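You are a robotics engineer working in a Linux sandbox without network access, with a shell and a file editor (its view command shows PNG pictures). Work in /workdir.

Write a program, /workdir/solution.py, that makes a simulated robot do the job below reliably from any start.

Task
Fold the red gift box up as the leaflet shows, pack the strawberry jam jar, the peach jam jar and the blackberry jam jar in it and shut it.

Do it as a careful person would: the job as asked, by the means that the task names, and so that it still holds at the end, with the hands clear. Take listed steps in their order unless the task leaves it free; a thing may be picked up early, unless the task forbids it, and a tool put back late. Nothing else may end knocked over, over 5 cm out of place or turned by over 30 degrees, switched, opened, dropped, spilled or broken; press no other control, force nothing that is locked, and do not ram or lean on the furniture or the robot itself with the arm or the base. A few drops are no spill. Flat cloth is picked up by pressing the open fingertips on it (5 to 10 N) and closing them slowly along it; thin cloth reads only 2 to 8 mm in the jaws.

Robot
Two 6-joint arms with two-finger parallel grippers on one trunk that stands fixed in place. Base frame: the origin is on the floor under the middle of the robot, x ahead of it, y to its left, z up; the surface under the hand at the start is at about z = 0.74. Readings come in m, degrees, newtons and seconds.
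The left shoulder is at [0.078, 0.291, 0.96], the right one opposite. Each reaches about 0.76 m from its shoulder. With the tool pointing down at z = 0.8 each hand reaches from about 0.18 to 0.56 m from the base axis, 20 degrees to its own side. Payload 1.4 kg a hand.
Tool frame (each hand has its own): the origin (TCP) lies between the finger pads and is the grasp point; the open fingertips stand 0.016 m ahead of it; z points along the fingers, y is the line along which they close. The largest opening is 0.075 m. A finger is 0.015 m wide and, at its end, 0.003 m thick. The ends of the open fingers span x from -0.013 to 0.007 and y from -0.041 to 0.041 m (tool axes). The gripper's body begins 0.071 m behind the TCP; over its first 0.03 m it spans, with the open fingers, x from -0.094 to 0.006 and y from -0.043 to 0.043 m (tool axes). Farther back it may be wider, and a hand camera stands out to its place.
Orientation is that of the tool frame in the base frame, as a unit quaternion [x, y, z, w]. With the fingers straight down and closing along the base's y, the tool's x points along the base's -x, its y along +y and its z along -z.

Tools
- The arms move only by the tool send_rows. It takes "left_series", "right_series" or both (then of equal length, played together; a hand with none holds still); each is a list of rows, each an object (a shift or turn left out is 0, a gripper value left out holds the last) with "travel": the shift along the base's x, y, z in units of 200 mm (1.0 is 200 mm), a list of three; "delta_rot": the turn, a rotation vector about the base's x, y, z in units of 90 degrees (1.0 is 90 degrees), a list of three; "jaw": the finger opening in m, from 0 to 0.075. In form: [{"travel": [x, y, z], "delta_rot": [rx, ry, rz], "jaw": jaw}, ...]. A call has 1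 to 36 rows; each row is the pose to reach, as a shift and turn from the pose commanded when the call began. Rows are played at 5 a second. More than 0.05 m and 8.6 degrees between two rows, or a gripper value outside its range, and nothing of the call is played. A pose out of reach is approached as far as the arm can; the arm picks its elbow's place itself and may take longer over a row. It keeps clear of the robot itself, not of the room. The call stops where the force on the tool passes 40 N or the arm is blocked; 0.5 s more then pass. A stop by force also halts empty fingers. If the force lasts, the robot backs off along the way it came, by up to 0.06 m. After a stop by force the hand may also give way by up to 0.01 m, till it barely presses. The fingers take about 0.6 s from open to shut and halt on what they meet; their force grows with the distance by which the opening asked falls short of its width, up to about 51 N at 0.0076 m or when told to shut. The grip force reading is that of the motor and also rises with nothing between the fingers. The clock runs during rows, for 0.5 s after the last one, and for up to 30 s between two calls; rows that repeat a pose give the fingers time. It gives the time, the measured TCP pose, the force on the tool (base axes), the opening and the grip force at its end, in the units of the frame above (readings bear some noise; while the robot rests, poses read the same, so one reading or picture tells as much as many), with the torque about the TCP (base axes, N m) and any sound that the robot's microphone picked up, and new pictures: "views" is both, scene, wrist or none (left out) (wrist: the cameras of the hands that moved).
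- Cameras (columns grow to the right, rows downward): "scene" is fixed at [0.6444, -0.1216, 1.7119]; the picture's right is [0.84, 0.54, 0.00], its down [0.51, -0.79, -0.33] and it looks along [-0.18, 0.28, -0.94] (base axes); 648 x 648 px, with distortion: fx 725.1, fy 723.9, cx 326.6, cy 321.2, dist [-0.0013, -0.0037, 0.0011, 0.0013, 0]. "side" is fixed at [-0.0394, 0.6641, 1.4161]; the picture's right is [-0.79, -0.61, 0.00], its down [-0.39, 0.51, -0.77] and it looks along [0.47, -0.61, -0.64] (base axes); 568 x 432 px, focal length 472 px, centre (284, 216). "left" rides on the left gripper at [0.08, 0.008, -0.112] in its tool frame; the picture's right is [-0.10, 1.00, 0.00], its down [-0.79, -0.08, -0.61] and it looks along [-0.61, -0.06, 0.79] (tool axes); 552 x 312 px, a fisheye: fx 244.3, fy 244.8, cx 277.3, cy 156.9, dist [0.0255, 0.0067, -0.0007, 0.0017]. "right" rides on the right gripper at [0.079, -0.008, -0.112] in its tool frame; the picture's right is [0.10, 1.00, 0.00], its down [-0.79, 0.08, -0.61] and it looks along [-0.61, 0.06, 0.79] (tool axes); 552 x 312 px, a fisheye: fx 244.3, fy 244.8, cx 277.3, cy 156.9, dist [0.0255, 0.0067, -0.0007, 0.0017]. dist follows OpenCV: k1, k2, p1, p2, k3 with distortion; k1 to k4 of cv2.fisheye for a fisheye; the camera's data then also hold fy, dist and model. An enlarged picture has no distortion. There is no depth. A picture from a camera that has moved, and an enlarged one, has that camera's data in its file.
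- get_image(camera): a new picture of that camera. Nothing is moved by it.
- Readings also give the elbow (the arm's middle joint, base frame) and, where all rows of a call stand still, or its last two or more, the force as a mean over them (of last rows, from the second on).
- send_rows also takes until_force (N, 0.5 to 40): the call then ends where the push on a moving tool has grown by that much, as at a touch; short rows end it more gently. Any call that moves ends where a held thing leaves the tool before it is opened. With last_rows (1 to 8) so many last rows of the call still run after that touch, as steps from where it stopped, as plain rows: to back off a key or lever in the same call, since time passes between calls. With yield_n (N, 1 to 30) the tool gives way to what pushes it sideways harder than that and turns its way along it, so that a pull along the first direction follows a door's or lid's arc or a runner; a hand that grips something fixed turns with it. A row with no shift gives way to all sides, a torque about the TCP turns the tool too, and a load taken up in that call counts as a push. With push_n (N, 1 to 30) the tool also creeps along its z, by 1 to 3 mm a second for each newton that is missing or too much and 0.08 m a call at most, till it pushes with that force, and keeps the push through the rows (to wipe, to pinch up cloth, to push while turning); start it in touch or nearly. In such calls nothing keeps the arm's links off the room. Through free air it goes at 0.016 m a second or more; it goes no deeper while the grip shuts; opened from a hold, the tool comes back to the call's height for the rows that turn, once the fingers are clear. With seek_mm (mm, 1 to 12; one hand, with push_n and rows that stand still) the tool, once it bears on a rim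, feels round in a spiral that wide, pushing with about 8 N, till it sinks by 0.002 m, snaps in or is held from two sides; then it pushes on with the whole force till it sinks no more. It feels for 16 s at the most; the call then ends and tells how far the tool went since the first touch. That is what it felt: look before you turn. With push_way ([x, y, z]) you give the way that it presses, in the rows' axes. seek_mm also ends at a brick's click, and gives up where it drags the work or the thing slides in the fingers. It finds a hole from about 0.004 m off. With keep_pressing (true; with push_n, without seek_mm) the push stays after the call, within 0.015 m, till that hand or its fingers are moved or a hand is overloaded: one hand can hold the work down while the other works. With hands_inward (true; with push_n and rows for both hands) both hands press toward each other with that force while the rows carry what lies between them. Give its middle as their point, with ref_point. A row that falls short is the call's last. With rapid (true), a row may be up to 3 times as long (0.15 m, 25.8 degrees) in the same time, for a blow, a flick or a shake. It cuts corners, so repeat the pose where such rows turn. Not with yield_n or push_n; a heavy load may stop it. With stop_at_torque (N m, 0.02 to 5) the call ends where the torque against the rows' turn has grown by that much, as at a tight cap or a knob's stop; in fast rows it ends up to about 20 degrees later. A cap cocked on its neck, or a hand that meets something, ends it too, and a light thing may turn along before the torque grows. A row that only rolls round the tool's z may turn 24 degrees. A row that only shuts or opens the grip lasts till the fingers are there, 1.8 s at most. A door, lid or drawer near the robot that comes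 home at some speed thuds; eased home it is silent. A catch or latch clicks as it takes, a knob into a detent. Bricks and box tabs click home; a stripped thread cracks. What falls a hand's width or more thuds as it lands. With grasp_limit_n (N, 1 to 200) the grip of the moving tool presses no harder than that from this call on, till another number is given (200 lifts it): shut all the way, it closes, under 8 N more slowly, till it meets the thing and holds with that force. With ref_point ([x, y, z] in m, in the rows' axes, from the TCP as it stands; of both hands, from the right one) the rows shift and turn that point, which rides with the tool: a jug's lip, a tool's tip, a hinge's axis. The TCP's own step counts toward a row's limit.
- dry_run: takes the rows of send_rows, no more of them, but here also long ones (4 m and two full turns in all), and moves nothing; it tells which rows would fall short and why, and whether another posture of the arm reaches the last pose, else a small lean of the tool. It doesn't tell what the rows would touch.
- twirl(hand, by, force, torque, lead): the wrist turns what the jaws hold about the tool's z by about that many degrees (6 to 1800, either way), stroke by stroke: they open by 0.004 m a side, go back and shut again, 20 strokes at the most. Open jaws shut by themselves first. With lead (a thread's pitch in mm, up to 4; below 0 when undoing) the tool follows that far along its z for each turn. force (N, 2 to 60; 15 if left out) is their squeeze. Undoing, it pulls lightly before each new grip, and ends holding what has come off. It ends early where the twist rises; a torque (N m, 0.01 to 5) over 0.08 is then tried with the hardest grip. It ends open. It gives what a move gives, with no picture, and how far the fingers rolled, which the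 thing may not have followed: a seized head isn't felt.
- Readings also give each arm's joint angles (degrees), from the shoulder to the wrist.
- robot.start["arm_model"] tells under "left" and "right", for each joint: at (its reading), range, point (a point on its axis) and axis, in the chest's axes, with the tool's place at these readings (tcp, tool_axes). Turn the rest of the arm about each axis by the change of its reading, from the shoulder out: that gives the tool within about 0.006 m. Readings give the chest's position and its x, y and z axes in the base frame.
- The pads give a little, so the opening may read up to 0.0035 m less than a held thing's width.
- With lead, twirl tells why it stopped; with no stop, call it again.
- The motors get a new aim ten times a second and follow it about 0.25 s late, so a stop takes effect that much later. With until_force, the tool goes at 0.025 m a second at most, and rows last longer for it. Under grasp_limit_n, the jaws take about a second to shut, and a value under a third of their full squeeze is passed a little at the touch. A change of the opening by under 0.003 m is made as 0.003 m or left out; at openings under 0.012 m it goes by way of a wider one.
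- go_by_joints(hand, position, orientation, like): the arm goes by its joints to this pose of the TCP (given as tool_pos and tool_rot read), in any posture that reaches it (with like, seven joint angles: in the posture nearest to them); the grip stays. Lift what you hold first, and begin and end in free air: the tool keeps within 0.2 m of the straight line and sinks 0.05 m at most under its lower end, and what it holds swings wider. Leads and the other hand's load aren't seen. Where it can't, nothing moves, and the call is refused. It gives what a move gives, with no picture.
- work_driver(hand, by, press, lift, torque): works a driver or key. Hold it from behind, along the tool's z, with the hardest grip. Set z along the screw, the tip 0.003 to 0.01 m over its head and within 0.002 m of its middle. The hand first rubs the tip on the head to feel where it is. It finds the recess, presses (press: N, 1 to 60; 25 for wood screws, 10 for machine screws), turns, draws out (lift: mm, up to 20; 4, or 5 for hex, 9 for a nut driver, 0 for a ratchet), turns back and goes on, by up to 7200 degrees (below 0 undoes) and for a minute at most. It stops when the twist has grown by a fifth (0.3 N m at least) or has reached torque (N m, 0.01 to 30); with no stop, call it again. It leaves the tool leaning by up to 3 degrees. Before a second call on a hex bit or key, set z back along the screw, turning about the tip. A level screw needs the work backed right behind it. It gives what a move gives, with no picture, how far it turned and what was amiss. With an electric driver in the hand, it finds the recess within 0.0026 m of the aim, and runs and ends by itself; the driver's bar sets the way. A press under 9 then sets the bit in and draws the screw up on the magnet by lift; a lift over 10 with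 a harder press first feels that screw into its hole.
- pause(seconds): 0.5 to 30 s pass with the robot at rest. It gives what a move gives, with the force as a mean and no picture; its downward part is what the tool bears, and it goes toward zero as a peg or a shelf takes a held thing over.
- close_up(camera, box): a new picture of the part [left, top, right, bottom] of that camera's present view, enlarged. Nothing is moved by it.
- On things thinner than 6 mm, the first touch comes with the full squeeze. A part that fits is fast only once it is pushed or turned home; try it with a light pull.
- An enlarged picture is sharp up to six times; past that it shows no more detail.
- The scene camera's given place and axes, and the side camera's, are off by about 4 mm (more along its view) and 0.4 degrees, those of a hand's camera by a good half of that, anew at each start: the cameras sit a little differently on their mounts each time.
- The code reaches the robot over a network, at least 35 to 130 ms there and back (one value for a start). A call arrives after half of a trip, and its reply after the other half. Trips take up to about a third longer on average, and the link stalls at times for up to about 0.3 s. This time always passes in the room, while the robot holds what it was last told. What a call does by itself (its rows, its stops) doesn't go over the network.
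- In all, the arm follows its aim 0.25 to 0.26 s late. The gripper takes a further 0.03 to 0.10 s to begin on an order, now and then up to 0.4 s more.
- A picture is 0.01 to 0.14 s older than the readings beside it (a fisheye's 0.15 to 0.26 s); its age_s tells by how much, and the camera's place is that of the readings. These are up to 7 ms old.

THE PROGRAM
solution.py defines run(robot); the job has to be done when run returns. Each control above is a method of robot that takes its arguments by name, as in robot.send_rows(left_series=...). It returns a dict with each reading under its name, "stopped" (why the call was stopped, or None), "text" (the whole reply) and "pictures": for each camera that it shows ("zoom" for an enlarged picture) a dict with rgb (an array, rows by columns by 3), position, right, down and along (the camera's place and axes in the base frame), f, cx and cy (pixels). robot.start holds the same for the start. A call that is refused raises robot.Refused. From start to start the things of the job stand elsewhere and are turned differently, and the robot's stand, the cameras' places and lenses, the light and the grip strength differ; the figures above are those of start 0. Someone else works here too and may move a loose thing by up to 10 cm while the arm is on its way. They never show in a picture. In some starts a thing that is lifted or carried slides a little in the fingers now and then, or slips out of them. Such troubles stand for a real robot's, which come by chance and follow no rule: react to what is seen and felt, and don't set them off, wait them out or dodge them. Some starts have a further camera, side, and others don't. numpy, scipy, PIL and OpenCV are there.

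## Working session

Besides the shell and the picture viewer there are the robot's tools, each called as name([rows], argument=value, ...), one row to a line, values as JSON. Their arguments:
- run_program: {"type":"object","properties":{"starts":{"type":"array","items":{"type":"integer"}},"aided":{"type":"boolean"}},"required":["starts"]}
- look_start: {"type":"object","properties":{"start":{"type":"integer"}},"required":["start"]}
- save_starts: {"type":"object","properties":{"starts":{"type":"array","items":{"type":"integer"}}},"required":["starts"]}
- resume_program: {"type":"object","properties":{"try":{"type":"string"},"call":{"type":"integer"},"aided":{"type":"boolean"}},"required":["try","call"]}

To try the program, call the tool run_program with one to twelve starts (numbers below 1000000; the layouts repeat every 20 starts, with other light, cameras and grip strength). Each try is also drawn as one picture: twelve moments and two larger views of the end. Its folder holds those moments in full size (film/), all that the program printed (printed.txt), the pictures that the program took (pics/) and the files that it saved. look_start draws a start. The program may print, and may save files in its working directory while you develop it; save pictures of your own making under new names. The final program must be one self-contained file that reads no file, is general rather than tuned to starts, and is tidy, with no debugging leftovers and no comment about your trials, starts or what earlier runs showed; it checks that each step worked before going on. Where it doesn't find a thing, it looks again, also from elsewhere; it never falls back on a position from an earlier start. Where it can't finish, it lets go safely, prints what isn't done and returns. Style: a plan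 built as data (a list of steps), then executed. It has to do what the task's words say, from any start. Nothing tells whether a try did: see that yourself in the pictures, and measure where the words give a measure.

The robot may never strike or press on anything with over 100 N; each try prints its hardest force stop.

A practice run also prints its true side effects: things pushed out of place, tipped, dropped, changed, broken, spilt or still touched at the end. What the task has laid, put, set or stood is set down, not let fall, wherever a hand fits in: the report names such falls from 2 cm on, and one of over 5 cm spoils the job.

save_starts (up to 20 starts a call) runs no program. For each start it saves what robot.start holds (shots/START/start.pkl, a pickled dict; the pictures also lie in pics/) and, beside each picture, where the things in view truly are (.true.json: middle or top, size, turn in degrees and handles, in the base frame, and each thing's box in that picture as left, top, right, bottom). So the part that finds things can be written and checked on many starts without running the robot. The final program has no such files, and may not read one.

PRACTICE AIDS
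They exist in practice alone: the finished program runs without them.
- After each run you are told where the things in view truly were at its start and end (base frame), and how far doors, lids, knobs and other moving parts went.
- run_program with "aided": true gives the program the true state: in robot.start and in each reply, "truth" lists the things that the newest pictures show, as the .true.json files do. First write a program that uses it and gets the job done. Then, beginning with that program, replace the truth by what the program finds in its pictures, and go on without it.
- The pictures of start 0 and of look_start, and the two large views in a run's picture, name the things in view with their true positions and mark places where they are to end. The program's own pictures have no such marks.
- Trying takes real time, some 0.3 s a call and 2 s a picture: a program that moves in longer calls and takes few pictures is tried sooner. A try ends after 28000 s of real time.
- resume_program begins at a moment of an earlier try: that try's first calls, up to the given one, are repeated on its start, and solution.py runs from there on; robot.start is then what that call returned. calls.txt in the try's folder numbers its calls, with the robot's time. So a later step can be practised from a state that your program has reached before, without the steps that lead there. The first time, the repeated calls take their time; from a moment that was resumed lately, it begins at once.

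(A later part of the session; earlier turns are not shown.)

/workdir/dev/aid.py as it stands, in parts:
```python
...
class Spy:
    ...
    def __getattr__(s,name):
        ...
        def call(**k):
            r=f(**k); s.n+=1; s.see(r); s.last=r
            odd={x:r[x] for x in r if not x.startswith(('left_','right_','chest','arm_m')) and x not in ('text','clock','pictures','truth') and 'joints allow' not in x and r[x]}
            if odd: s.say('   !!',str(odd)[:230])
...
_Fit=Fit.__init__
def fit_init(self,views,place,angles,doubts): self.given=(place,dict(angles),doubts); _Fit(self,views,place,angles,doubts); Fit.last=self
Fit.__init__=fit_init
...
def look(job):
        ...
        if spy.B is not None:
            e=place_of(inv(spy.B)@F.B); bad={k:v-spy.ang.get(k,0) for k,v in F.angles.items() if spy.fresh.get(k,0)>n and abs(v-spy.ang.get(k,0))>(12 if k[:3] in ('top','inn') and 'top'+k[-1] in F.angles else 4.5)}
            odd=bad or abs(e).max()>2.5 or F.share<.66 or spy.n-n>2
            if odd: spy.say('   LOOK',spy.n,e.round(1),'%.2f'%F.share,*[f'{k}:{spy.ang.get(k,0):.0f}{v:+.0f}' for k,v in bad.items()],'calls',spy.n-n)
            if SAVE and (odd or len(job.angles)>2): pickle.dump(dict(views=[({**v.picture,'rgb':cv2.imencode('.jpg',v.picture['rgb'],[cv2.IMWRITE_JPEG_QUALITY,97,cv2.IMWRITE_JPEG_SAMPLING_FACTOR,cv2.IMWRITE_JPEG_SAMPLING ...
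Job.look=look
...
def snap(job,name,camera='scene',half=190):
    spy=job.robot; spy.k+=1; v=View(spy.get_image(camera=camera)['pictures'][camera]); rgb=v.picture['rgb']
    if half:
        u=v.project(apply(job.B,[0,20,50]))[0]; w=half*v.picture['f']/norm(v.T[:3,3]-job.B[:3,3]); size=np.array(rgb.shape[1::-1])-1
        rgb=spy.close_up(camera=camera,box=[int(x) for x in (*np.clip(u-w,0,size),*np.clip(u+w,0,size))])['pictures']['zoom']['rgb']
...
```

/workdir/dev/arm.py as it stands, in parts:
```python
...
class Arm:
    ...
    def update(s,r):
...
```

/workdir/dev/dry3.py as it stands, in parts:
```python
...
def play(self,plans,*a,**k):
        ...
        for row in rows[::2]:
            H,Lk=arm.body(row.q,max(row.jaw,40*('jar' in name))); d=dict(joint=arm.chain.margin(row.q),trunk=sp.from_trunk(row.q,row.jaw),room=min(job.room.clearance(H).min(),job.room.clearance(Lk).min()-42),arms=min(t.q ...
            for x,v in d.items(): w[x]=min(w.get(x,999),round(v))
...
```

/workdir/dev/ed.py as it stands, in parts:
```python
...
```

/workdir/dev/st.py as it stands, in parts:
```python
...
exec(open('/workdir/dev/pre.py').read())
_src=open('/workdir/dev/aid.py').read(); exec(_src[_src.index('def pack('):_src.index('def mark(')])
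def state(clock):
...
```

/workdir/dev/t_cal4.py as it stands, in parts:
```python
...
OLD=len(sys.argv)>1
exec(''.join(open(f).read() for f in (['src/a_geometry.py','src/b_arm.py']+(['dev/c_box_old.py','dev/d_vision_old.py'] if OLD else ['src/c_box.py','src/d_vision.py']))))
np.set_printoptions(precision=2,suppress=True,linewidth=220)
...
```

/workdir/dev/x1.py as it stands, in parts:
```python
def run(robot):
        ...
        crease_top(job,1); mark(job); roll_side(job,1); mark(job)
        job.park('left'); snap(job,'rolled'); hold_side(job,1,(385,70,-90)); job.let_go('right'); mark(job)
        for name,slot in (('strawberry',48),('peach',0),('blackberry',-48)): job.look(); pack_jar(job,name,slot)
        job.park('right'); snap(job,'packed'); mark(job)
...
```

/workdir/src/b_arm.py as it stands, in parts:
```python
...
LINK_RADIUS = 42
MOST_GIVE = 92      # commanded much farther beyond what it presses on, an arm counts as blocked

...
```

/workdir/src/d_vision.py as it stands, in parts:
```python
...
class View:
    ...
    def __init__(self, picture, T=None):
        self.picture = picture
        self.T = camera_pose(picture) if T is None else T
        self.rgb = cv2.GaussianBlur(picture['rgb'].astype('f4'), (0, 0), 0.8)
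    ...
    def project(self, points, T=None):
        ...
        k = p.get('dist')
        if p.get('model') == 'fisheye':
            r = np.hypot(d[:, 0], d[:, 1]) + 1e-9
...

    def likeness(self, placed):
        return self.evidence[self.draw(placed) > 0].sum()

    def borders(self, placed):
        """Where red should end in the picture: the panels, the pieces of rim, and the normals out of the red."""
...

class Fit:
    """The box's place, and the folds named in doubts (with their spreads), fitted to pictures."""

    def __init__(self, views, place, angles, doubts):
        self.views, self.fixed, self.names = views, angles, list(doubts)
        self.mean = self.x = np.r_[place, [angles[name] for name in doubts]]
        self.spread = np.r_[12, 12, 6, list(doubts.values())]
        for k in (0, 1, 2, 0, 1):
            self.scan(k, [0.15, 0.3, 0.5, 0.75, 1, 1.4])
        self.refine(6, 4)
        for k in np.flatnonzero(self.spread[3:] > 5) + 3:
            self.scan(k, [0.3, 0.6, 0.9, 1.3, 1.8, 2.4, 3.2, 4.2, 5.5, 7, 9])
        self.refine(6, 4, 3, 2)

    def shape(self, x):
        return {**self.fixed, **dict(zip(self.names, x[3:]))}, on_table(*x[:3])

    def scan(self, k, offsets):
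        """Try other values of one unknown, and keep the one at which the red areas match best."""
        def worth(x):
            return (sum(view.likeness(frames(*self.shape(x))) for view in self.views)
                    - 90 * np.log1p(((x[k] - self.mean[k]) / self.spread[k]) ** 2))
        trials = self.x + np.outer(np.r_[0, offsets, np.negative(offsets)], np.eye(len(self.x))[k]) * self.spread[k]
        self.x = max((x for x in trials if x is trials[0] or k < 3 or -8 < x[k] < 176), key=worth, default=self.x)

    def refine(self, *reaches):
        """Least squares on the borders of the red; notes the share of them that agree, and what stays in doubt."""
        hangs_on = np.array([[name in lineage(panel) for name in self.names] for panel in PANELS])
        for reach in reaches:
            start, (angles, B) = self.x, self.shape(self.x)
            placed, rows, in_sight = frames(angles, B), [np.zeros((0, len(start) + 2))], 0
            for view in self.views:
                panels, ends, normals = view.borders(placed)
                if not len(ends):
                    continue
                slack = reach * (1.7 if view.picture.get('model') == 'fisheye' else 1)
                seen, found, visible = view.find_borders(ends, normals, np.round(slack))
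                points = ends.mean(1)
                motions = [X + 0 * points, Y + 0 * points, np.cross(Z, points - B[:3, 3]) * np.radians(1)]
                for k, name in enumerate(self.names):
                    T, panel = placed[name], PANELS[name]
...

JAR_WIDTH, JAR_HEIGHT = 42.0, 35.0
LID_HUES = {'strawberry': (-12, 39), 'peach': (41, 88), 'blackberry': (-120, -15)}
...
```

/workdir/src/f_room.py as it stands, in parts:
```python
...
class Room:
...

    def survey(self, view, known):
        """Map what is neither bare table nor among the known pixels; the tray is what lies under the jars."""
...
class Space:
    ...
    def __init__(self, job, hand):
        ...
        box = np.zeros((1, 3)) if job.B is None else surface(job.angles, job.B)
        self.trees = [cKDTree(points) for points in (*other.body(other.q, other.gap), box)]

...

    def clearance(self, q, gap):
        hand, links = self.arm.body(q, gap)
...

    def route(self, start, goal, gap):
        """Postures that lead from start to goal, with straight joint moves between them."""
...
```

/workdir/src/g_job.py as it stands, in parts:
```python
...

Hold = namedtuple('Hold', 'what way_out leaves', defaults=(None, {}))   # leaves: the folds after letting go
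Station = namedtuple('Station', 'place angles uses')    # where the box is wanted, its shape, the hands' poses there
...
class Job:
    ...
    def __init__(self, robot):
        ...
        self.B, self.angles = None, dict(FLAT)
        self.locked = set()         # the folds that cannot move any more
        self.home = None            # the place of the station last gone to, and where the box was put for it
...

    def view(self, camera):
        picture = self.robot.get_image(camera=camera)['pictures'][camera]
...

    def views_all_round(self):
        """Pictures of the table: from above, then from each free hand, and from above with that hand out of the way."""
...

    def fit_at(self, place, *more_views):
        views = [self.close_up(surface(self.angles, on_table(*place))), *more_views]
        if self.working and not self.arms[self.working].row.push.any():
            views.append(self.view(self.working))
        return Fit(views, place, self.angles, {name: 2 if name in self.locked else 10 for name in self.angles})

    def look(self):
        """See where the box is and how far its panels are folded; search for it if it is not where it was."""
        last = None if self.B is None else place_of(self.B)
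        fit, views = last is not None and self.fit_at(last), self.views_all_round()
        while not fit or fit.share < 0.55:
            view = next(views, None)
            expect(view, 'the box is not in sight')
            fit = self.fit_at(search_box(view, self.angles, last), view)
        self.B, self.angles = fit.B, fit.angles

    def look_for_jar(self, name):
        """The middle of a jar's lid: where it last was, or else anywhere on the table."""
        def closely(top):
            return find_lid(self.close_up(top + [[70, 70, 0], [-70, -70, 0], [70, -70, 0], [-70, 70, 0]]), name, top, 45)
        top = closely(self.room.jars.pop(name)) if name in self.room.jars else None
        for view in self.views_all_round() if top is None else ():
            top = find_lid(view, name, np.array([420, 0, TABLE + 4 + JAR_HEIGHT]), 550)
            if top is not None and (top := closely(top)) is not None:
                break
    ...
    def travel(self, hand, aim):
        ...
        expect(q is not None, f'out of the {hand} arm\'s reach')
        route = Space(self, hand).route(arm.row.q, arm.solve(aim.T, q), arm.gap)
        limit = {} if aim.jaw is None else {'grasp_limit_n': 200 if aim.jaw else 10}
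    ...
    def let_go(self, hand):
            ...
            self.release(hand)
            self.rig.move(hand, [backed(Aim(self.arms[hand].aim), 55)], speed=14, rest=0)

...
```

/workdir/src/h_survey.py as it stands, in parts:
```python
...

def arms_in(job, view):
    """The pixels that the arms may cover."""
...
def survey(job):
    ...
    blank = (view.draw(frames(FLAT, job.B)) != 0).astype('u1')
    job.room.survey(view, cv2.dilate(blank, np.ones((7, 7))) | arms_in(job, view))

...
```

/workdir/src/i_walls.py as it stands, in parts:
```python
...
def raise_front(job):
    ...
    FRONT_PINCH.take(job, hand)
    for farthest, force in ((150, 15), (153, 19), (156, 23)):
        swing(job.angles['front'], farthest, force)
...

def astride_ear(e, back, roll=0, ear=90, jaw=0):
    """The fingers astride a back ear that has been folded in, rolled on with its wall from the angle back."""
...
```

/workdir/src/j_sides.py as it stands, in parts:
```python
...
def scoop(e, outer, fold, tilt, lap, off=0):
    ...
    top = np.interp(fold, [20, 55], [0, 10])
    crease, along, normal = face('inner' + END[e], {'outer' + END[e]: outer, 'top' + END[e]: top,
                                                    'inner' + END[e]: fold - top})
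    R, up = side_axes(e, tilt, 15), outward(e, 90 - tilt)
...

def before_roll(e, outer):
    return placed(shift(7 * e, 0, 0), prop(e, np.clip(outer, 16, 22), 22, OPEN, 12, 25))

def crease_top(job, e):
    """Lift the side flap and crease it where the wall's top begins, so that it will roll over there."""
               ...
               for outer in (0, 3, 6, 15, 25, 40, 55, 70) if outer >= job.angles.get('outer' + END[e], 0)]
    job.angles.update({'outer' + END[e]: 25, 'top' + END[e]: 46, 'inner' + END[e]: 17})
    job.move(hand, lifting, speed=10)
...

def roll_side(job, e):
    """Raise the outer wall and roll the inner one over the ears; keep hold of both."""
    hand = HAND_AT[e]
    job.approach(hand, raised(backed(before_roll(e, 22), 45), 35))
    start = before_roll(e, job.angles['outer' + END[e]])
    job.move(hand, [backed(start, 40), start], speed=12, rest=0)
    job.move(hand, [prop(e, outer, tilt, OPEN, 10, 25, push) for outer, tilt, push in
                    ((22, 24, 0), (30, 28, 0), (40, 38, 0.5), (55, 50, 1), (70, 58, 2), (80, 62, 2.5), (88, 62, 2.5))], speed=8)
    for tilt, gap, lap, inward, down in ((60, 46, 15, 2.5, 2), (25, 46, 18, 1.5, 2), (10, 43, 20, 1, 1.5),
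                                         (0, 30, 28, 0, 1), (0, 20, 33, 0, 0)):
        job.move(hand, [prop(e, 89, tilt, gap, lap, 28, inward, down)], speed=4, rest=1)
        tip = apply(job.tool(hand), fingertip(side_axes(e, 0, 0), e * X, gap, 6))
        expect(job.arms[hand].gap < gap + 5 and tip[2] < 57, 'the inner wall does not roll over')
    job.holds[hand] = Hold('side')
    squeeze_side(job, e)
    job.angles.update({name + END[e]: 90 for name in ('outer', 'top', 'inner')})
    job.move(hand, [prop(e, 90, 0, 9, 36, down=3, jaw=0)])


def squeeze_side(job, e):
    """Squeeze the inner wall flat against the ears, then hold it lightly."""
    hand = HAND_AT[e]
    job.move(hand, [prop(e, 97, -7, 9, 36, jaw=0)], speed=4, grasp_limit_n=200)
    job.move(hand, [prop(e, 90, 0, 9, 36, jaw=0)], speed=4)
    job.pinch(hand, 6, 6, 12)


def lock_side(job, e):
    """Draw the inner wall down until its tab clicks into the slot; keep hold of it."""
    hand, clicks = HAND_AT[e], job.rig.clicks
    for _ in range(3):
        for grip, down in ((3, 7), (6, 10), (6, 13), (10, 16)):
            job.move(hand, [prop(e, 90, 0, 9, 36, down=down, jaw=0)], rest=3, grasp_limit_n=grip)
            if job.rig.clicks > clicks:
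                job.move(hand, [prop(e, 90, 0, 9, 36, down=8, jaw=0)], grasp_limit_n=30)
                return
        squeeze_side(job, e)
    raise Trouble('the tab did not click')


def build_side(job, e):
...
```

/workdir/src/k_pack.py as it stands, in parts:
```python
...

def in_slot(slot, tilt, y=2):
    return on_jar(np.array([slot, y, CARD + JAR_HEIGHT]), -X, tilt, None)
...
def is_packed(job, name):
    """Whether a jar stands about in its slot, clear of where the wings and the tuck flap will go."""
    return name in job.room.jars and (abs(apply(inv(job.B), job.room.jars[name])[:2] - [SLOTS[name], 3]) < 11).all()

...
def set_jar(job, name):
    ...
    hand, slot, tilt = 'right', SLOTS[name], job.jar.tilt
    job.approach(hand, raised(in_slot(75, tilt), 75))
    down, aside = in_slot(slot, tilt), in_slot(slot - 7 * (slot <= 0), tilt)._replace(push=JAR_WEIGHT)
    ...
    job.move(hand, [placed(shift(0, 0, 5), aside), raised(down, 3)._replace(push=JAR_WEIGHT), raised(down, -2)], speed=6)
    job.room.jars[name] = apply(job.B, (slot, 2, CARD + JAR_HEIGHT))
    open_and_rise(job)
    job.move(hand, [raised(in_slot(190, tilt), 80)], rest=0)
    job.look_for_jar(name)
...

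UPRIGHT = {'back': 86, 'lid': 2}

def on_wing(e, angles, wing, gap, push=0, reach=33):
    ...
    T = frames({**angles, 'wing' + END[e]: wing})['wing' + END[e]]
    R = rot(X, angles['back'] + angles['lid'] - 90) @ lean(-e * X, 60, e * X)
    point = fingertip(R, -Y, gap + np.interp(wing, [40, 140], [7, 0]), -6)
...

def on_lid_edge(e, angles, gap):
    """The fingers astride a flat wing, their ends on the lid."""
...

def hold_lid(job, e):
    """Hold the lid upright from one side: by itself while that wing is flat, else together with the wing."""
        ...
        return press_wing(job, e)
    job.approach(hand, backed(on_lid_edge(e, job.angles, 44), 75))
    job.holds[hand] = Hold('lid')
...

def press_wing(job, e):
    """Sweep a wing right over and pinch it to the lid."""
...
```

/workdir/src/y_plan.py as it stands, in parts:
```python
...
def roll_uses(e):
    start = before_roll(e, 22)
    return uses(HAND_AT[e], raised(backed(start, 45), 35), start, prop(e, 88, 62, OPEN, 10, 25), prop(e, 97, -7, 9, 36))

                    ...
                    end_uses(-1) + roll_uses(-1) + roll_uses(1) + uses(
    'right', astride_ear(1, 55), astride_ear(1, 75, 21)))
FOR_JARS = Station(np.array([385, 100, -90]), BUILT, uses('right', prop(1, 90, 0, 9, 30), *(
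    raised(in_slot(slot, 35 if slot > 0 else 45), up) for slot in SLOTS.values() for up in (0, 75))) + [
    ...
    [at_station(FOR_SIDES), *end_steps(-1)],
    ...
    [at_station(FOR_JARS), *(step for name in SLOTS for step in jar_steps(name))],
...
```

```bash
cd /workdir && cat > /tmp/t1.py <<'E'
exec(open('/workdir/dev/st.py').read())
def gives(job,hand,aim):
    a=job.arms[hand]; aim=placed(job.B,aim); q=a.solve(aim.T,a.posture(aim.T),0,aim.push); r=a.make_row(q,np.zeros(6),aim.push,0); qc=a.chain.reach(r.command,q)[0]
    return (qc-q).round(1),np.round(apart(r.command,a.chain.tool(q)),1),q.round()
for c,n in ((321.3,'7 blocked'),(344.6,'7 blocked'),(239.4,'16 blocked'),(262.6,'16 ok'),(370.9,'17 ok')):
    job=state(c); print(n,*gives(job,'right',on_base(5.8,11)))
job=state(234.8); print('Q',*gives(job,'left',on_crease('front',0,4,68,15)))
print('front',*gives(job,'left',FRONT_PINCH.aim({'front':153},19)))
job=state(716.8); print('lock',*gives(job,'left',prop(-1,90,0,9,36,down=16))); print('clamp',*gives(job,'right',CLAMPS[1].aim({'front':90},8)))
job=state(781.3); print(job.jar.tilt,place_of(job.B),{k:round(v) for k,v in job.angles.items()})
job.angles.update({'back earR':90,'back':90,'lid':2,'tuck':20})
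box=cKDTree(surface(job.angles))
for tilt in (10,20,30,35,40,45,50):
    print(tilt,[round(box.query(apply(raised(in_slot(s,tilt),up).T,hand_points(40)))[0].min()) for s,up in ((75,75),(45.5,72),(45.5,42),(45.5,0),(0,72),(0,42),(0,0),(-45.5,72),(-45.5,42),(-45.5,0))])
E
python3 /tmp/t1.py
```

```text
7 blocked [ 0.   4.3  2.5  7.   4.4 -1.6] [91.  14.3] [38. 65. 68. 14. 75. 67.]
7 blocked [ 0.   4.3  2.5  7.1  4.4 -1.6] [91.  14.3] [38. 64. 70. 13. 75. 68.]
16 blocked [ 0.   4.1  2.4  7.7  4.2 -1.6] [91.2 14.6] [39. 59. 79.  5. 75. 71.]
16 ok [ 0.   4.1  2.4  8.   4.  -1.7] [91.2 14.8] [39. 57. 84.  2. 77. 73.]
17 ok [ 0.   4.3  2.5  7.1  4.9 -1.7] [91.  14.3] [42. 64. 68. 12. 70. 63.]
Q [-0.   2.8  1.5 -5.4 -2.   0.2] [21.1  2.3] [ 31.  33. 116.  32.  93.  20.]
front [-0.   3.6  1.5  1.4 14.9 -4.1] [63.7 15.5] [-10.  44. 133. -18.  30.   9.]
lock [-0.   3.4  2.7  7.6 -3.   0.5] [72.2 14. ] [  4.  17. 140.  -4.  98.   5.]
clamp [0.  3.  2.  3.4 1.5 0.1] [53.9  8.5] [ 53.  54.  71.  28.  68. -39.]
10 [387.2 107.6 -84.3] {'front': 89, 'tuck': 17, 'back': 89, 'lid': 2, 'innerR': 96, 'innerL': 96, 'back earR': 44, 'front earR': 92, 'outerR': 89, 'topR': 84, 'back earL': 93, 'front earL': 94, 'outerL': 88, 'topL': 84}
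10 [2, 1, 1, 1, 1, 1, 1, 1, 1, 1]
20 [1, 1, 2, 1, 1, 2, 1, 2, 1, 1]
30 [2, 1, 1, 1, 1, 1, 1, 1, 1, 1]
35 [2, 1, 1, 1, 2, 1, 1, 2, 1, 1]
40 [2, 1, 2, 1, 1, 1, 1, 1, 1, 0]
45 [1, 1, 0, 1, 1, 1, 1, 1, 1, 1]
50 [2, 1, 2, 1, 2, 2, 0, 2, 2, 1]
```

```bash
cd /workdir
python3 - <<'E'
exec(open('/workdir/dev/ed.py').read())
sub('b_arm','MOST_GIVE = 92 ','MOST_GIVE = 78 ')
sub('d_vision','''    def likeness(self, placed):
        return self.evidence[self.draw(placed) > 0].sum()
''','''    def covered(self, placed):
        """The evidence at the pixels that would be red."""
        return self.evidence[self.draw(placed) > 0]
''')
between('d_vision','class Fit:','JAR_WIDTH,','''class Fit:
    """The box's place and folds, fitted to pictures.

    doubts gives each fold's spread; former gives what a fold was before it was worked on, as it may still be so.
    """

    def __init__(self, views, place, angles, doubts, former):
        self.views, self.names = views, list(angles)
        self.mean = self.x = np.r_[place, list(angles.values())]
        self.spread = np.r_[12, 12, 6, [doubts[name] for name in angles]]
        one = np.eye(len(self.x))
        for k in (0, 1, 2, 0, 1):
            self.scan(one[k] * self.spread, [0.15, 0.3, 0.5, 0.75, 1, 1.4])
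        self.refine(6, 4)
        undone = np.r_[0, 0, 0, [former.get(name, angle) - angle for name, angle in angles.items()]]
        for root in ('front', 'back', 'outerL', 'outerR'):
            self.scan(undone * [False, False, False, *(root in lineage(name) for name in angles)],
                      np.linspace(0.2, 1, 5), both_ways=False)
        for k in np.flatnonzero(self.spread[3:] > 5) + 3:
            self.scan(one[k] * (self.mean + undone - self.x) * (undone != 0), np.linspace(0.1, 1, 10), both_ways=False)
            self.scan(one[k] * self.spread, [0.3, 0.6, 0.9, 1.3, 1.8])
        self.refine(6, 4, 3)
        evidence = np.hstack([view.covered(frames(self.angles, self.B)) for view in views])
        self.stray = (evidence < 0).sum() / max((evidence != 0).sum(), 1)

    @property
    def is_good(self):
        return self.stray < 0.07 and self.share > 0.55

    def shape(self, x):
        return dict(zip(self.names, x[3:])), on_table(*x[:3])

    def scan(self, way, amounts, both_ways=True):
        """Try changes of the unknowns along a way, and keep the one at which the red areas match best."""
        def worth(x):
            return (sum(view.covered(frames(*self.shape(x))).sum() for view in self.views)
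                    - 90 * np.log1p(((x - self.mean) / self.spread) ** 2).sum())
        if way.any():
            self.x = max(self.x + np.outer([0, *amounts, *(-a for a in amounts if both_ways)], way), key=worth)

    def refine(self, *reaches):
        """Least squares on the borders of the red; a hand's camera may shift a little as well."""
        hangs_on = np.array([[name in lineage(panel) for name in self.names] for panel in PANELS])
        count, spread = len(self.x), np.r_[self.spread, 1, 1, 1]
        for reach in reaches:
            start, (angles, B) = np.r_[self.x, 0, 0, 0], self.shape(self.x)
            placed, rows, in_sight = frames(angles, B), [np.zeros((0, count + 5))], 0
            for view in self.views:
                panels, ends, normals = view.borders(placed)
                if not len(ends):
                    continue
                slack = reach * (1.7 if view.is_on_hand else 1)
                seen, found, visible = view.find_borders(ends, normals, np.round(slack))
                points = ends.mean(1)
                motions = [X + 0 * points, Y + 0 * points, np.cross(Z, points - B[:3, 3]) * np.radians(1)]
                for k, name in enumerate(self.names):
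                    T, panel = placed[name], PANELS[name]
                    swing = np.cross(T[:3, :3] @ panel.axis, points - apply(T, panel.crease))
                    motions.append(swing * np.radians(1) * hangs_on[panels, k, None])
                motions += [axis * view.is_on_hand + 0 * points for axis in (X, Y, Z)]
                u = view.project(points)
                slopes = ((view.project(points + np.array(motions) / 10) - u) * normals).sum(2).T * 10
                rows.append(np.c_[((u - seen) * normals).sum(1), np.full(len(u), slack / 4), slopes][found])
                in_sight += (visible | found).sum()
            miss, scale, slopes = np.split(np.vstack(rows), [1, 2], axis=1)
            mean = np.r_[np.where(abs(self.x - self.mean) < 2 * self.spread, self.mean, self.x), 0, 0, 0]
            x, miss, doubts = solve_robustly(lambda x: miss[:, 0] + slopes @ (x - start), start, scale[:, 0], spread, mean)
            self.x = x[:count]
        self.angles, self.B = self.shape(self.x)
        self.share, self.doubts = len(miss) / max(in_sight, 25), dict(zip(self.names, doubts[3:]))


''')
sub('d_vision','''        self.picture = picture
''','''        self.picture, self.is_on_hand = picture, picture.get('model') == 'fisheye'
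''')
sub('d_vision',"if p.get('model') == 'fisheye':","if self.is_on_hand:")
E
cat > dev/t_look.py <<'E'
# usage: t_look.py glob [step]  - replay saved looks
exec(open('/workdir/dev/pre.py').read())
S=[];E=[];A=[]
for f in sorted(glob.glob('/workdir/runs/'+sys.argv[1]+'/look*.pkl'))[::int(sys.argv[2]) if len(sys.argv)>2 else 1]:
    d=load(f); g=d['guess']
    if d['B'] is None: continue
    if len(g)==3:
        ang={k:(d['ang'][k] if abs(v-d['ang'][k])>25 and k in d['fresh'] else v) for k,v in g[1].items()}; g=(g[0],ang,g[2],{})
    F=Fit(d['V'],*g); e=place_of(inv(d['B'])@F.B); S.append((F.stray,F.share)); E.append(e)
    bad={k:round(v-d['ang'][k]) for k,v in F.angles.items() if k in d['fresh'] and k[:3] not in ('top','inn') and abs(v-d['ang'][k])>6}
    if bad or not F.is_good or abs(e).max()>3: print(d['name'],'%.3f %.2f'%(F.stray,F.share),e,bad)
S=np.array(S); print(len(S),'stray',(np.percentile(S[:,0],[50,90,100])*100),'share',np.percentile(S[:,1],[0,10,50])*100,np.std(E,0))
E
time python3 dev/t_look.py '083_*'
```

```text
083s16:300 0.044 0.86 [-0.1  0.6  0.5] {'back earR': 12}
083s16:391 0.168 0.76 [0.2 0.2 0.5] {}
083s16:442 0.104 0.64 [ 0.7 -2.1 -0.1] {'back': -9, 'lid': 14}
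083s16:455 0.057 0.77 [0.5 1.2 0.4] {'lid': 8}
083s16:458 0.081 0.68 [0.3 1.5 0.5] {}
083s16:469 0.087 0.71 [ 0.9  0.9 -0.1] {}
083s16:478 0.156 0.70 [ 0.6  0.5 -0. ] {}
083s16:483 0.076 0.72 [ 0.2  0.  -0.4] {}
083s16:504 0.155 0.78 [ 0.2  1.1 -0.4] {}
083s16:523 0.087 0.72 [ 0.2  1.2 -0.4] {}
083s16:543 0.148 0.79 [0.9 0.7 0.4] {}
083s16:551 0.080 0.69 [0.9 0.8 0.5] {}
083s16:562 0.085 0.73 [ 0.5  1.4 -0.2] {}
083s16:575 0.144 0.75 [0.1 0.5 0.2] {}
083s16:585 0.131 0.67 [0.1 0.6 0.3] {}
083s17:363 0.031 0.93 [ 1.5  0.6 -0.5] {'outerR': -6}
083s17:541 0.039 0.90 [ 1.5  1.2 -0.2] {'front earR': 8}
083s17:585 0.054 0.76 [ 2.1  0.9 -0.9] {'tuck': -11}
083s17:592 0.093 0.88 [ 2.3  1.1 -0.6] {}
083s17:653 0.055 0.79 [ 2.4  0.2 -0.4] {'tuck': -9}
083s17:663 0.088 0.87 [ 2.1  1.  -1. ] {}
94 stray [ 4.3  8.7 16.8] share [64.3 73.  86.7] [0.7 0.5 0.4]
real	0m42.139s
user	0m42.157s
sys	0m0.108s
```

```bash
cd /workdir && python3 - <<'E'
exec(open('/workdir/dev/ed.py').read())
sub('d_vision','''        evidence = np.hstack([view.covered(frames(self.angles, self.B)) for view in views])
        self.stray = (evidence < 0).sum() / max((evidence != 0).sum(), 1)
''','''        self.stray = np.mean([view.stray(frames(self.angles, self.B)) for view in views])
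''')
sub('d_vision','''    def covered(self, placed):
        """The evidence at the pixels that would be red."""
        return self.evidence[self.draw(placed) > 0]
''','''    def likeness(self, placed):
        return self.evidence[self.draw(placed) > 0].sum()

    def stray(self, placed):
        """The share of what should be red in which the table shows."""
        inside = self.evidence[cv2.erode((self.draw(placed) > 0).astype('u1'), np.ones((7, 7))) > 0]
        return (inside < 0).sum() / max((inside != 0).sum(), 500)
''')
sub('d_vision','view.covered(frames(*self.shape(x))).sum()','view.likeness(frames(*self.shape(x)))')
E
cat > /tmp/t2.py <<'E'
exec(open('/workdir/dev/pre.py').read())
rng=np.random.default_rng(0); R=[]
for f in sorted(glob.glob('/workdir/runs/083_*/look*.pkl')):
    d=load(f); g=d['guess']
    if d['B'] is None: continue
    for v in d['V']:
        w,y=hues(v.rgb); grey=cv2.dilate((cv2.blur(((y<0.075)&(w<0.2)).astype('f4'),(9,9))>0.3).astype('u1'),np.ones((9,9)))>0; v.evidence[grey&(v.evidence<0)]=0
    ang={k:(d['ang'][k] if abs(v-d['ang'][k])>25 and k in d['fresh'] else v) for k,v in g[1].items()}
    for r in (0,rng.uniform(15,60)):
        p=place_of(d['B'])+np.r_[r*heading(rng.uniform(0,360))[:2],rng.normal()*r/10]
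        F=Fit(d['V'],p,ang,g[2],{}); e=place_of(inv(d['B'])@F.B); R.append((r,norm(e*[1,1,1.5]),F.stray*100,F.share*100))
R=np.array(R); ok=R[:,1]<4.5
print('right',ok.sum(),np.percentile(R[ok,2],[50,90,97,100]),np.percentile(R[ok,3],[0,5,50])); print(R[~ok][np.argsort(R[~ok,2])][:25].T)
E
python3 /tmp/t2.py
```

```text
right 178 [ 1.   6.5 10.6 15.2] [63.4 69.  86.4]
[[50.4 58.9 56.9 50.8 51.4 45.2 43.2 59.7 48.7 58.1]
 [ 4.7 21.3 11.1 12.3 13.8  8.5 12.6  7.  28.6  8.7]
 [ 0.8  1.5  2.   3.6  4.9  7.3  7.5  9.4 11.5 15.7]
 [55.6 36.6 37.1 21.5 17.3 44.4 18.5 49.  23.4 63.7]]
```

```bash
cd /workdir && python3 - <<'E'
exec(open('/workdir/dev/ed.py').read())
between('d_vision','        self.stray = np.mean','    def shape(','\n')
between('d_vision','    def stray(','    def borders(','')
sub('d_vision','"""Least squares on the borders of the red; a hand\'s camera may shift a little as well."""','''"""Least squares on the borders of the red; notes the share of them that are found, and what stays in doubt.

        The last three unknowns are a small shift of a hand's camera.
        """''')
# ---- job
between('g_job','    def view(self, camera):','    def views_all_round','''    def arms_in(self, view, hands=HANDS):
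        """The pixels that the arms may cover."""
        mask = np.zeros(view.evidence.shape, 'u1')
        for arm in map(self.arms.get, hands):
            for points, radius in zip(arm.body(arm.q, arm.gap), (25, 65)):
                for pixel, sight in zip(view.project(points), points - view.T[:3, 3]):
                    if sight @ view.T[:3, 2] > 0:
                        centre = tuple(int(c) for c in np.clip(pixel, -999, 1999))
                        cv2.circle(mask, centre, int(radius * view.picture['f'] / norm(sight)), 1, -1)
        return mask > 0

    def view(self, camera, box=None):
        """A new picture, or an enlarged part of one; what may be an arm is not taken for the table."""
        if box:
            picture = self.robot.close_up(camera=camera, box=box)['pictures']['zoom']
        else:
            picture = self.robot.get_image(camera=camera)['pictures'][camera]
        arm = self.arms.get(camera)
        view = View(picture, arm.camera(arm.q, arm.row.way, arm.row.push) if arm else self.scene_fix @ camera_pose(picture))
        view.evidence[self.arms_in(view, set(HANDS) - {camera}) & (view.evidence < 0)] = 0
        return view

    def close_up(self, points):
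        """An enlarged scene picture of these points."""
        whole = View(self.scene, self.scene_fix @ camera_pose(self.scene))
        pixels = whole.project(points)
        half = min(np.ptp(pixels, axis=0).max() / 2 + 14, whole.size.min() / 2 - 1)
        middle = np.clip((pixels.min(0) + pixels.max(0)) / 2, half, whole.size - 1 - half)
        return self.view('scene', [int(edge) for edge in (*(middle - half), *(middle + half))])

''')
between('g_job','    def fit_at(','    def look_for_jar','''    def fit_at(self, place, *more_views):
        views = [self.close_up(surface(self.angles, on_table(*place))), *more_views]
        if self.working and not self.arms[self.working].row.push.any():
            views.append(self.view(self.working))
        doubts = {name: 2 if name in self.locked else 10 for name in self.angles}
        former = {name: self.seen.get(name, 0) for name, angle in self.angles.items()
                  if abs(angle - self.seen.get(name, 0)) > 12 and name not in self.locked}
        fit = Fit(views, place, self.angles, doubts, former)
        if apart(fit.B, on_table(*place))[0] > 12:
            fit = Fit(views, place_of(fit.B), self.angles, doubts, former)
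        return fit

    def look(self):
        """See where the box is and how far its panels are folded; search for it if it is not where it was."""
        last = None if self.B is None else place_of(self.B)
        fit, views = last is not None and self.fit_at(last), self.views_all_round()
        while not fit or fit.share < 0.58:
            view = next(views, None)
            expect(view, 'the box is not in sight')
            fit = self.fit_at(search_box(view, self.angles, last), *[view] * view.is_on_hand)
        self.B, self.angles = fit.B, fit.angles
        self.seen.update({name: angle for name, angle in fit.angles.items() if fit.doubts[name] < 7})

''')
sub('g_job',"""        self.locked = set()  ""","""        self.seen = {}              # the folds as they last showed in a picture
        self.locked = set()  """)
between('h_survey','def arms_in(','def survey(','')
sub('h_survey','cv2.dilate(blank, np.ones((7, 7))) | arms_in(job, view)','cv2.dilate(blank, np.ones((7, 7))) | job.arms_in(view)')
# an idle arm gives way
sub('g_job','''        route = Space(self, hand).route(''','''        if OTHER[hand] not in self.holds and Space(self, hand).from_other_arm(q, arm.gap) < 15:
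            self.park(OTHER[hand])
        route = Space(self, hand).route(''')
between('f_room','    def clearance(self, q, gap):','    def route(','''    def from_other_arm(self, q, gap):
        return min(tree.query(points)[0].min() - radius - thickness
                   for points, radius in zip(self.arm.body(q, gap), (0, LINK_RADIUS))
                   for tree, thickness in self.obstacles[:2])

    def clearance(self, q, gap):
        hand, links = self.arm.body(q, gap)
        found = [hand[:, 2].min() - TABLE, self.from_trunk(q, gap) + 8]
        for points, radius in ((hand, 0), (links, LINK_RADIUS)):
            found.append(self.room.clearance(points).min() - radius)
            for tree, thickness in self.obstacles:
                near = tree.query(points, distance_upper_bound=radius + thickness + 30)[0].min()
                found.append(near - radius - thickness)
        return min(found)

''')
sub('f_room',"self.trees = [cKDTree(points) for points in (*other.body(other.q, other.gap), box)]","self.obstacles = list(zip(map(cKDTree, (*other.body(other.q, other.gap), box)), (18, 18 + LINK_RADIUS, CARD / 2)))")
sub('i_walls','((150, 15), (153, 19), (156, 23))','((153, 19), (156, 23), (158, 25))')
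E
sed -i 's/zip(sp.trees,(0,42))/zip([o[0] for o in sp.obstacles],(0,42))/' dev/dry3.py
sed -n '98,116p' runs/083_start17/log.txt | cut -c1-110
```

```text
## 2 lift the tuck flap off the table [346. 161. -14.]
173 305s approach/travel l(11,224,59) e(-1,5,0) g61.8
176 308s action/lift_flap l(10,224,5) e(-1,4,-3) g61.8
177 309s lift_flap/settle l(9,220,4) e(-1,-1,-4) g61.8
178 310s lift_flap/settle l(8,220,5) e(-3,-2,-2) g61.8
179 311s lift_flap/settle l(10,221,7) e(-0,-0,-0) g61.8
180 314s action/lift_flap l(12,219,3) e(1,-0,0) g61.6
181 320s action/lift_flap l(11,218,2) e(1,1,-0) g52.1 S8 box -1,4,0,1,0
182 322s action/lift_flap l(11,218,2) e(1,1,-0) g52.1 S8 box -1,4,0,1,0
183 323s action/lift_flap l(11,218,3) e(1,-0,-1) g52.1 S8 tuck=2 box -1,4,0,1,0
184 324s action/lift_flap l(11,218,5) e(1,0,-1) g52.1 S7 tuck=7 box -1,4,0,1,0
185 325s action/lift_flap l(12,218,8) e(1,1,-1) g48.1 S12 tuck=12 box -1,4,0,1,0
186 327s action/lift_flap l(11,208,8) e(2,-5,-5) g25.4 S0 tuck=0 box 0,7,0,1,0
187 329s action/lift_flap l(7,207,16) e(-2,-3,-0) g0.0 box 0,10,0,1,0
188 331s action/lift_flap l(7,208,18) e(-2,-2,2) g75.1 box 0,10,0,1,0
189 333s action/lift_flap l(11,234,91) e(2,4,1) g75.1 box 0,10,0,1,0
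   LOOK 191 [ 1.1 -0.6 -0.2] 0.79 tuck:0+5 calls 2
UNFINISHED {'front': 78, 'tuck': 5}
MARK  192 334.4
```

```bash
cd /workdir && python3 - <<'E'
exec(open('/workdir/dev/ed.py').read())
between('i_walls','def astride_ear(',None,'')
s=open('/workdir/src/i_walls.py').read().rstrip()+'\n\n\n'; open('/workdir/src/i_walls.py','w').write(s)
between('j_sides','def before_roll(','def crease_top(','''def rising(e, outer):
    """The open hand that pushes the outer wall up, with the inner wall between its fingers."""
    tilt, push = (np.interp(outer, [22, 30, 40, 55, 70, 80], values)
                  for values in ([23, 28, 38, 50, 58, 62], [0, 0, 0.5, 1, 2, 2.5]))
    return prop(e, outer, tilt, OPEN, 10, 25, push)


def before_roll(e, outer):
    aim = rising(e, max(outer - 3 * (outer > 25), 16))
    return Aim(shift(7 * outward(e, 23 - max(outer, 23))) @ aim.T @ shift(0, 0, 2), FREE, OPEN)


''')
between('j_sides','def roll_side(',None,'''def roll_side(job, e):
    """Raise the outer wall and roll the inner one over the ears; keep hold of both."""
    hand, outer = HAND_AT[e], 'outer' + END[e]
    job.approach(hand, raised(backed(before_roll(e, job.angles[outer]), 45), 35))
    start = before_roll(e, job.angles[outer])
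    job.move(hand, [backed(start, 40), start], speed=12, rest=0)
    job.move(hand, [rising(e, angle) for angle in (22, 30, 40, 55, 70, 80, 88) if angle > job.angles[outer] - 8], speed=8)
    job.holds[hand] = Hold('side', leaves=side_folds(e, 52, 53, 60))
    for tilt, gap, lap, inward, down in ((60, 46, 15, 2.5, 2), (25, 46, 18, 1.5, 2), (10, 43, 20, 1, 1.5),
                                         (0, 30, 28, 0, 1), (0, 20, 33, 0, 0)):
        job.move(hand, [prop(e, 89, tilt, gap, lap, 28, inward, down)], speed=4, rest=1)
        tip = apply(job.tool(hand), fingertip(side_axes(e, 0, 0), e * X, gap, 6))
        expect(job.arms[hand].gap < gap + 5 and tip[2] < 57, 'the inner wall does not roll over')
    squeeze_side(job, e, 5)
    job.angles.update(side_folds(e, 90, 70, 110))
    job.move(hand, [on_side(e, 5)])


def squeeze_side(job, e, grip):
    """Rock and squeeze the inner wall flat against the ears, then hold it lightly."""
    hand = HAND_AT[e]
    for _ in range(3):
        job.move(hand, [prop(e, 97, -7, 9, 36, jaw=0)], speed=4, grasp_limit_n=200)
        job.move(hand, [on_side(e)], speed=4)
        if job.arms[hand].gap < 10.5:
            break
    job.pinch(hand, grip, 6, 11.5)


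def edge_axes(e, angles):
    """Tool axes for work on the lid from one side."""
    return rot(X, slope_of('lid', angles) - 90) @ lean(-e * X, 60, e * X)


def on_lid_edge(e, back, lid, gap=0, pull=0, down=0):
    """The fingers astride a flat wing, their ends on the lid."""
    angles = {'back': back, 'lid': lid}
    T = frames(angles)['lid']
    return at(apply(T, (e * 62, 150, CARD / 2)), edge_axes(e, angles), TIP - 6 * X, T[:3, :3] @ [0, -down, pull], gap)


def take_lid(job, e):
    """Pinch the lid from one side."""
    def astride():
        return on_lid_edge(e, job.angles['back'], job.angles['lid'], 44)
    hand = HAND_AT[e]
    job.approach(hand, backed(astride(), 80))
    job.holds[hand] = Hold('lid', back_off=80)
    job.move(hand, [backed(astride(), 72), astride()], speed=12)
    job.pinch(hand, 30)


def lock_side(job, e, clicks):
    """Draw the inner wall down until its tab clicks into the slot; keep hold of it."""
    hand = job.working = HAND_AT[e]
    for grip, down in ((None, 11), (3, 8), (8, 15), (4, 10), (11, 17), (5, 12)):
        if grip and job.rig.clicks == clicks:
            squeeze_side(job, e, grip)
        if job.rig.clicks == clicks:
            job.move(hand, [on_side(e, down)], rest=5)
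    expect(job.rig.clicks > clicks, 'the tab did not click')
    job.holds[hand] = Hold('side')
    note_locked(job, e)
    job.move(hand, [on_side(e, 8)], grasp_limit_n=30)


def note_locked(job, e):
    folds = {**side_folds(e, 90, 84, 96), 'front': 90, 'back': 90, 'front ear' + END[e]: 90, 'back ear' + END[e]: 90}
    job.angles.update(folds)
    job.locked |= set(folds)


def is_locked(job, e):
    """Whether a side wall has clicked, or is seen to stay rolled in with no hand on it."""
    if HAND_AT[e] not in job.holds and job.seen.get('outer' + END[e], 0) > 82 and job.angles['outer' + END[e]] > 82:
        note_locked(job, e)
    return 'outer' + END[e] in job.locked


def build_side(job, e):
    """Roll a side wall in and lock it.  For the first, both long walls have to stand upright while it locks."""
    other, first, clicks = HAND_AT[-e], not job.locked, job.rig.clicks
    if job.holding(other) != 'side':
        clamp_front(job, -e)
    roll_side(job, e)
    if first:
        take_lid(job, -e)
        job.move(other, [on_lid_edge(-e, back, 3, 0, np.interp(back, [65, 92], [0, 3]), 6)
                         for back in np.linspace(job.angles['back'], 94, 6)], speed=6)
        job.angles.update(back=88, lid=3)
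    lock_side(job, e, clicks)
    if first:
        lean_lid_back(job, other)


def lean_lid_back(job, hand):
    """With the lid in the fingers, bend it back out of the way of the hand that will pack the jars."""
    e = 1 if hand == 'right' else -1
    job.move(hand, [on_lid_edge(e, 90, lid, 0, pull, 3) for lid, pull in ((0, 0), (-12, -1.5), (-24, -3), (-10, 0))], speed=6)
    job.angles['lid'] = -8


''')
sub('j_sides','def rising(','''def on_side(e, down=0):
    """The rolled side wall in the fingers."""
    return prop(e, 90, 0, 9, 36, down=down, jaw=0)


def side_folds(e, outer, top, inner):
    return {'outer' + END[e]: outer, 'top' + END[e]: top, 'inner' + END[e]: inner}


def rising(''')
sub('j_sides',"job.angles.update({'outer' + END[e]: 25, 'top' + END[e]: 46, 'inner' + END[e]: 17})","job.angles.update(side_folds(e, 21, 50, 18))")
sub('j_sides',"""{'outer' + END[e]: outer, 'top' + END[e]: top,
                                                    'inner' + END[e]: fold - top})""","side_folds(e, outer, top, fold - top))")
sub('g_job',"Hold = namedtuple('Hold', 'what way_out leaves', defaults=(None, {}))   # leaves: the folds after letting go","# A hold is left by its way_out, or else by backing off; leaves gives the folds after that.\nHold = namedtuple('Hold', 'what way_out leaves back_off', defaults=(None, {}, 55))")
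sub('g_job','backed(Aim(self.arms[hand].aim), 55)','backed(Aim(self.arms[hand].aim), hold.back_off)')
# pack
sub('k_pack','def in_slot(slot, tilt, y=2):','def in_slot(slot, tilt, y=0):')
sub('k_pack',"""    job.approach(hand, raised(in_slot(75, tilt), 75))""","""    job.park('left')
    job.approach(hand, raised(in_slot(75, tilt, -14), 78))""")
sub('k_pack',"(slot, 2, CARD + JAR_HEIGHT))","(slot, 0, CARD + JAR_HEIGHT))")
sub('k_pack',"[raised(in_slot(190, tilt), 80)]","[raised(in_slot(x, tilt, -14), 80) for x in (slot + 20, 190)]")
sub('k_pack',"[SLOTS[name], 3]","[SLOTS[name], 2]")
sub('k_pack',"R = rot(X, angles['back'] + angles['lid'] - 90) @ lean(-e * X, 60, e * X)","R = edge_axes(e, angles)")
between('k_pack','def on_lid_edge(','def hold_lid(','')
between('k_pack',"    job.approach(hand, backed(on_lid_edge(","def press_wing(","""    take_lid(job, e)
    job.angles.update(UPRIGHT)
    job.move(hand, [on_lid_edge(e, **UPRIGHT, down=3)], speed=6)


""")
sub('k_pack',"UPRIGHT = {'back': 86, 'lid': 2}","UPRIGHT = {'back': 90, 'lid': -2}")
sub('y_plan',"""'right', astride_ear(1, 55), astride_ear(1, 75, 21)))""","""'right', backed(on_lid_edge(1, 56, 2, 44), 80), on_lid_edge(1, 56, 2, 44), on_lid_edge(1, 94, 3)))""")
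sub('y_plan',"build_side, (e,))","build_side, (e,), check=is_locked)")
sub('y_plan',"start, prop(e, 88, 62, OPEN, 10, 25),","start, rising(e, 88),")
E
sed -i "s/if x not in ('text','clock','pictures','truth')/if x not in ('text','clock','pictures','truth','stops so far')/; s/and x not in ('text','clock','pictures','truth')/and x not in ('text','clock','pictures','truth','stops so far')/" dev/aid.py
python3 - <<'E'
s=open('/workdir/dev/aid.py').read()
s=s.replace("def fit_init(self,views,place,angles,doubts): self.given=(place,dict(angles),doubts); _Fit(self,views,place,angles,doubts); Fit.last=self","def fit_init(self,views,place,angles,doubts,former): self.given=(place,dict(angles),doubts,former); _Fit(self,views,place,angles,doubts,former); Fit.last=self")
s=s.replace("    if half:\n","    if half and job.B is not None:\n").replace("F.share<.66","F.share<.64")
s=s.replace("or abs(e).max()>2.5","or abs(e).max()>3").replace("'top'+k[-1] in F.angles else 4.5)","'top'+k[-1] in F.angles else 6)")
s=s.replace("guess=F.given,","guess=F.given,masks=[np.packbits(v.evidence!=0) for v in F.views],")
open('/workdir/dev/aid.py','w').write(s)
E
sh dev/mk.sh x2; for s in 10 7; do S=$s python3 dev/dry3.py 2>&1 | tail -5 | cut -c1-600; done
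```

```text
finished
5roll_side/squeeze_side l {'arms': -4}; 6take_jar/pinch r {'room': 0}; 
1[372.226.-4.] 2[385.160.-19.] 3[374.225.-90.] 4[360.205.-91.] 6[385.85.-90.]
sim 690 s, cpu 24 s
finished
5roll_side/squeeze_side l {'arms': -4}; 6take_jar/pinch r {'room': 0}; 
1[375.215.-6.] 2[395.160.-24.] 3[374.225.-90.] 4[360.205.-91.] 6[385.85.-90.]
sim 682 s, cpu 24 s
```

```bash
cd /workdir && cat > /tmp/t1.py <<'E'
exec(open('/workdir/dev/st.py').read())
for c in (716.8,582.0):
  job=state(c); sp={h:Space(job,h) for h in HANDS}
  for p in ((390,220,-81),(360,205,-91),(375,205,-86),(375,190,-86),(380,180,-83)):
    B=on_table(*p); print(p,round(job.room_for_box(B,FOR_SIDES.angles)),*[f'{k}{h[0]}:{v:.0f}' for k,(h,a) in enumerate(FOR_SIDES.uses) if (v:=sp[h].ease([placed(B,a)]))<12])
print(len(FOR_SIDES.uses))
for p in ((390,220,-81),(375,205,-86)):
  for a in (backed(on_lid_edge(1, 56, 2, 44), 80), on_lid_edge(1, 56, 2, 44), on_lid_edge(1, 94, 3),on_lid_edge(1,90,-24)): print(job.arms['right'].posture(on_table(*p)@a.T))
print(job.arms['right'].chain.limits.T)
E
python3 /tmp/t1.py
```

```text
(390, 220, -81) 99 25r:9 26r:-99 27r:-99
(360, 205, -91) 125 26r:-1 27r:6
(375, 205, -86) 115 26r:-99 27r:-99
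(375, 190, -86) 115 26r:-99 27r:-99
(380, 180, -83) 112 26r:-99 27r:-99
(390, 220, -81) 25 26r:-99 27r:-99
(360, 205, -91) -5
(375, 205, -86) 10 26r:-99 27r:-99
(375, 190, -86) 10 26r:-99 27r:-99
(380, 180, -83) 15 26r:-99 27r:-99
29
None
None
[ 41.2  48.6  81.8   1.2  46.2 -39.9]
None
None
None
[ 42.1  41.4  96.3  -9.6  50.6 -34.6]
[ 35.9  62.1  56.4  27.2  33.1 -24. ]
[[-148.  -88.    2.  -88.    2. -118.]
 [ 173.  118.  175.   88.  178.  118.]]
```

```bash
cd /workdir && python3 - <<'E'
exec(open('/workdir/dev/ed.py').read())
sub('y_plan',"""'right', backed(on_lid_edge(1, 56, 2, 44), 80), on_lid_edge(1, 56, 2, 44), on_lid_edge(1, 94, 3)))""","""'left', backed(on_lid_edge(-1, 56, 2, 44), 80), on_lid_edge(-1, 56, 2, 44), on_lid_edge(-1, 94, 3)))""")
sub('y_plan',"check=is_locked) for e in END)","check=is_locked) for e in (1, -1))")
sub('y_plan',"uses('right', prop(1, 90, 0, 9, 30), *(","uses('left', on_side(-1)) + uses('right', *(")
E
cat > /tmp/t1.py <<'E'
exec(open('/workdir/dev/st.py').read())
job=state(716.8); sp={h:Space(job,h) for h in HANDS}
for S,ps in ((FOR_SIDES,((390,220,-81),(400,220,-81),(380,210,-86))),(FOR_JARS,((385,100,-90),(385,85,-90),(395,100,-85)))):
  for p in ps:
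    B=on_table(*p); print(p,round(job.room_for_box(B,S.angles)),*[f'{k}{h[0]}:{v:.0f}' for k,(h,a) in enumerate(S.uses) if (v:=sp[h].ease([placed(B,a)]))<14])
E
python3 /tmp/t1.py; sh dev/mk.sh x2; for s in 10 16; do S=$s python3 dev/dry3.py 2>&1 | tail -5 | cut -c1-600; done
```

```text
(390, 220, -81) 99 25r:9 26l:-99 27l:-99 28l:2
(400, 220, -81) 89 25r:4 26l:-99 27l:-99 28l:3
(380, 210, -86) 110 26l:-99 27l:-99 28l:-4
(385, 100, -90) 108 7l:1 13l:3
(385, 85, -90) 111 7l:5 13l:3
(395, 100, -85) 108 7l:8 13l:7
Could not roll the right side wall in and lock it: out of the left arm's reach.
Not done: roll the right side wall in and lock it.
4approach/travel l {'trunk': -18}; 4work_through/fold_ear l {'trunk': -9}; 4work_through/crease_top l {'trunk': -18}; 4crease_top/pinch l {'trunk': -4}; 5roll_side/squeeze_side r {'arms': -4}; 
1[372.226.-4.] 2[385.160.-19.] 3[374.225.-90.] 4[380.160.-71.]
sim 667 s, cpu 31 s
Could not roll the right side wall in and lock it: out of the left arm's reach.
Not done: roll the right side wall in and lock it.
1work_through/lift_flap l {'joint': 0}; 4approach/travel l {'trunk': -18}; 4work_through/fold_ear l {'trunk': -9}; 4work_through/crease_top l {'trunk': -18}; 4crease_top/pinch l {'trunk': -4}; 5roll_side/squeeze_side r {'arms': -4}; 
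1[437.143.-43.] 2[395.160.-24.] 3[384.225.-90.] 4[380.160.-71.]
sim 607 s, cpu 23 s
```

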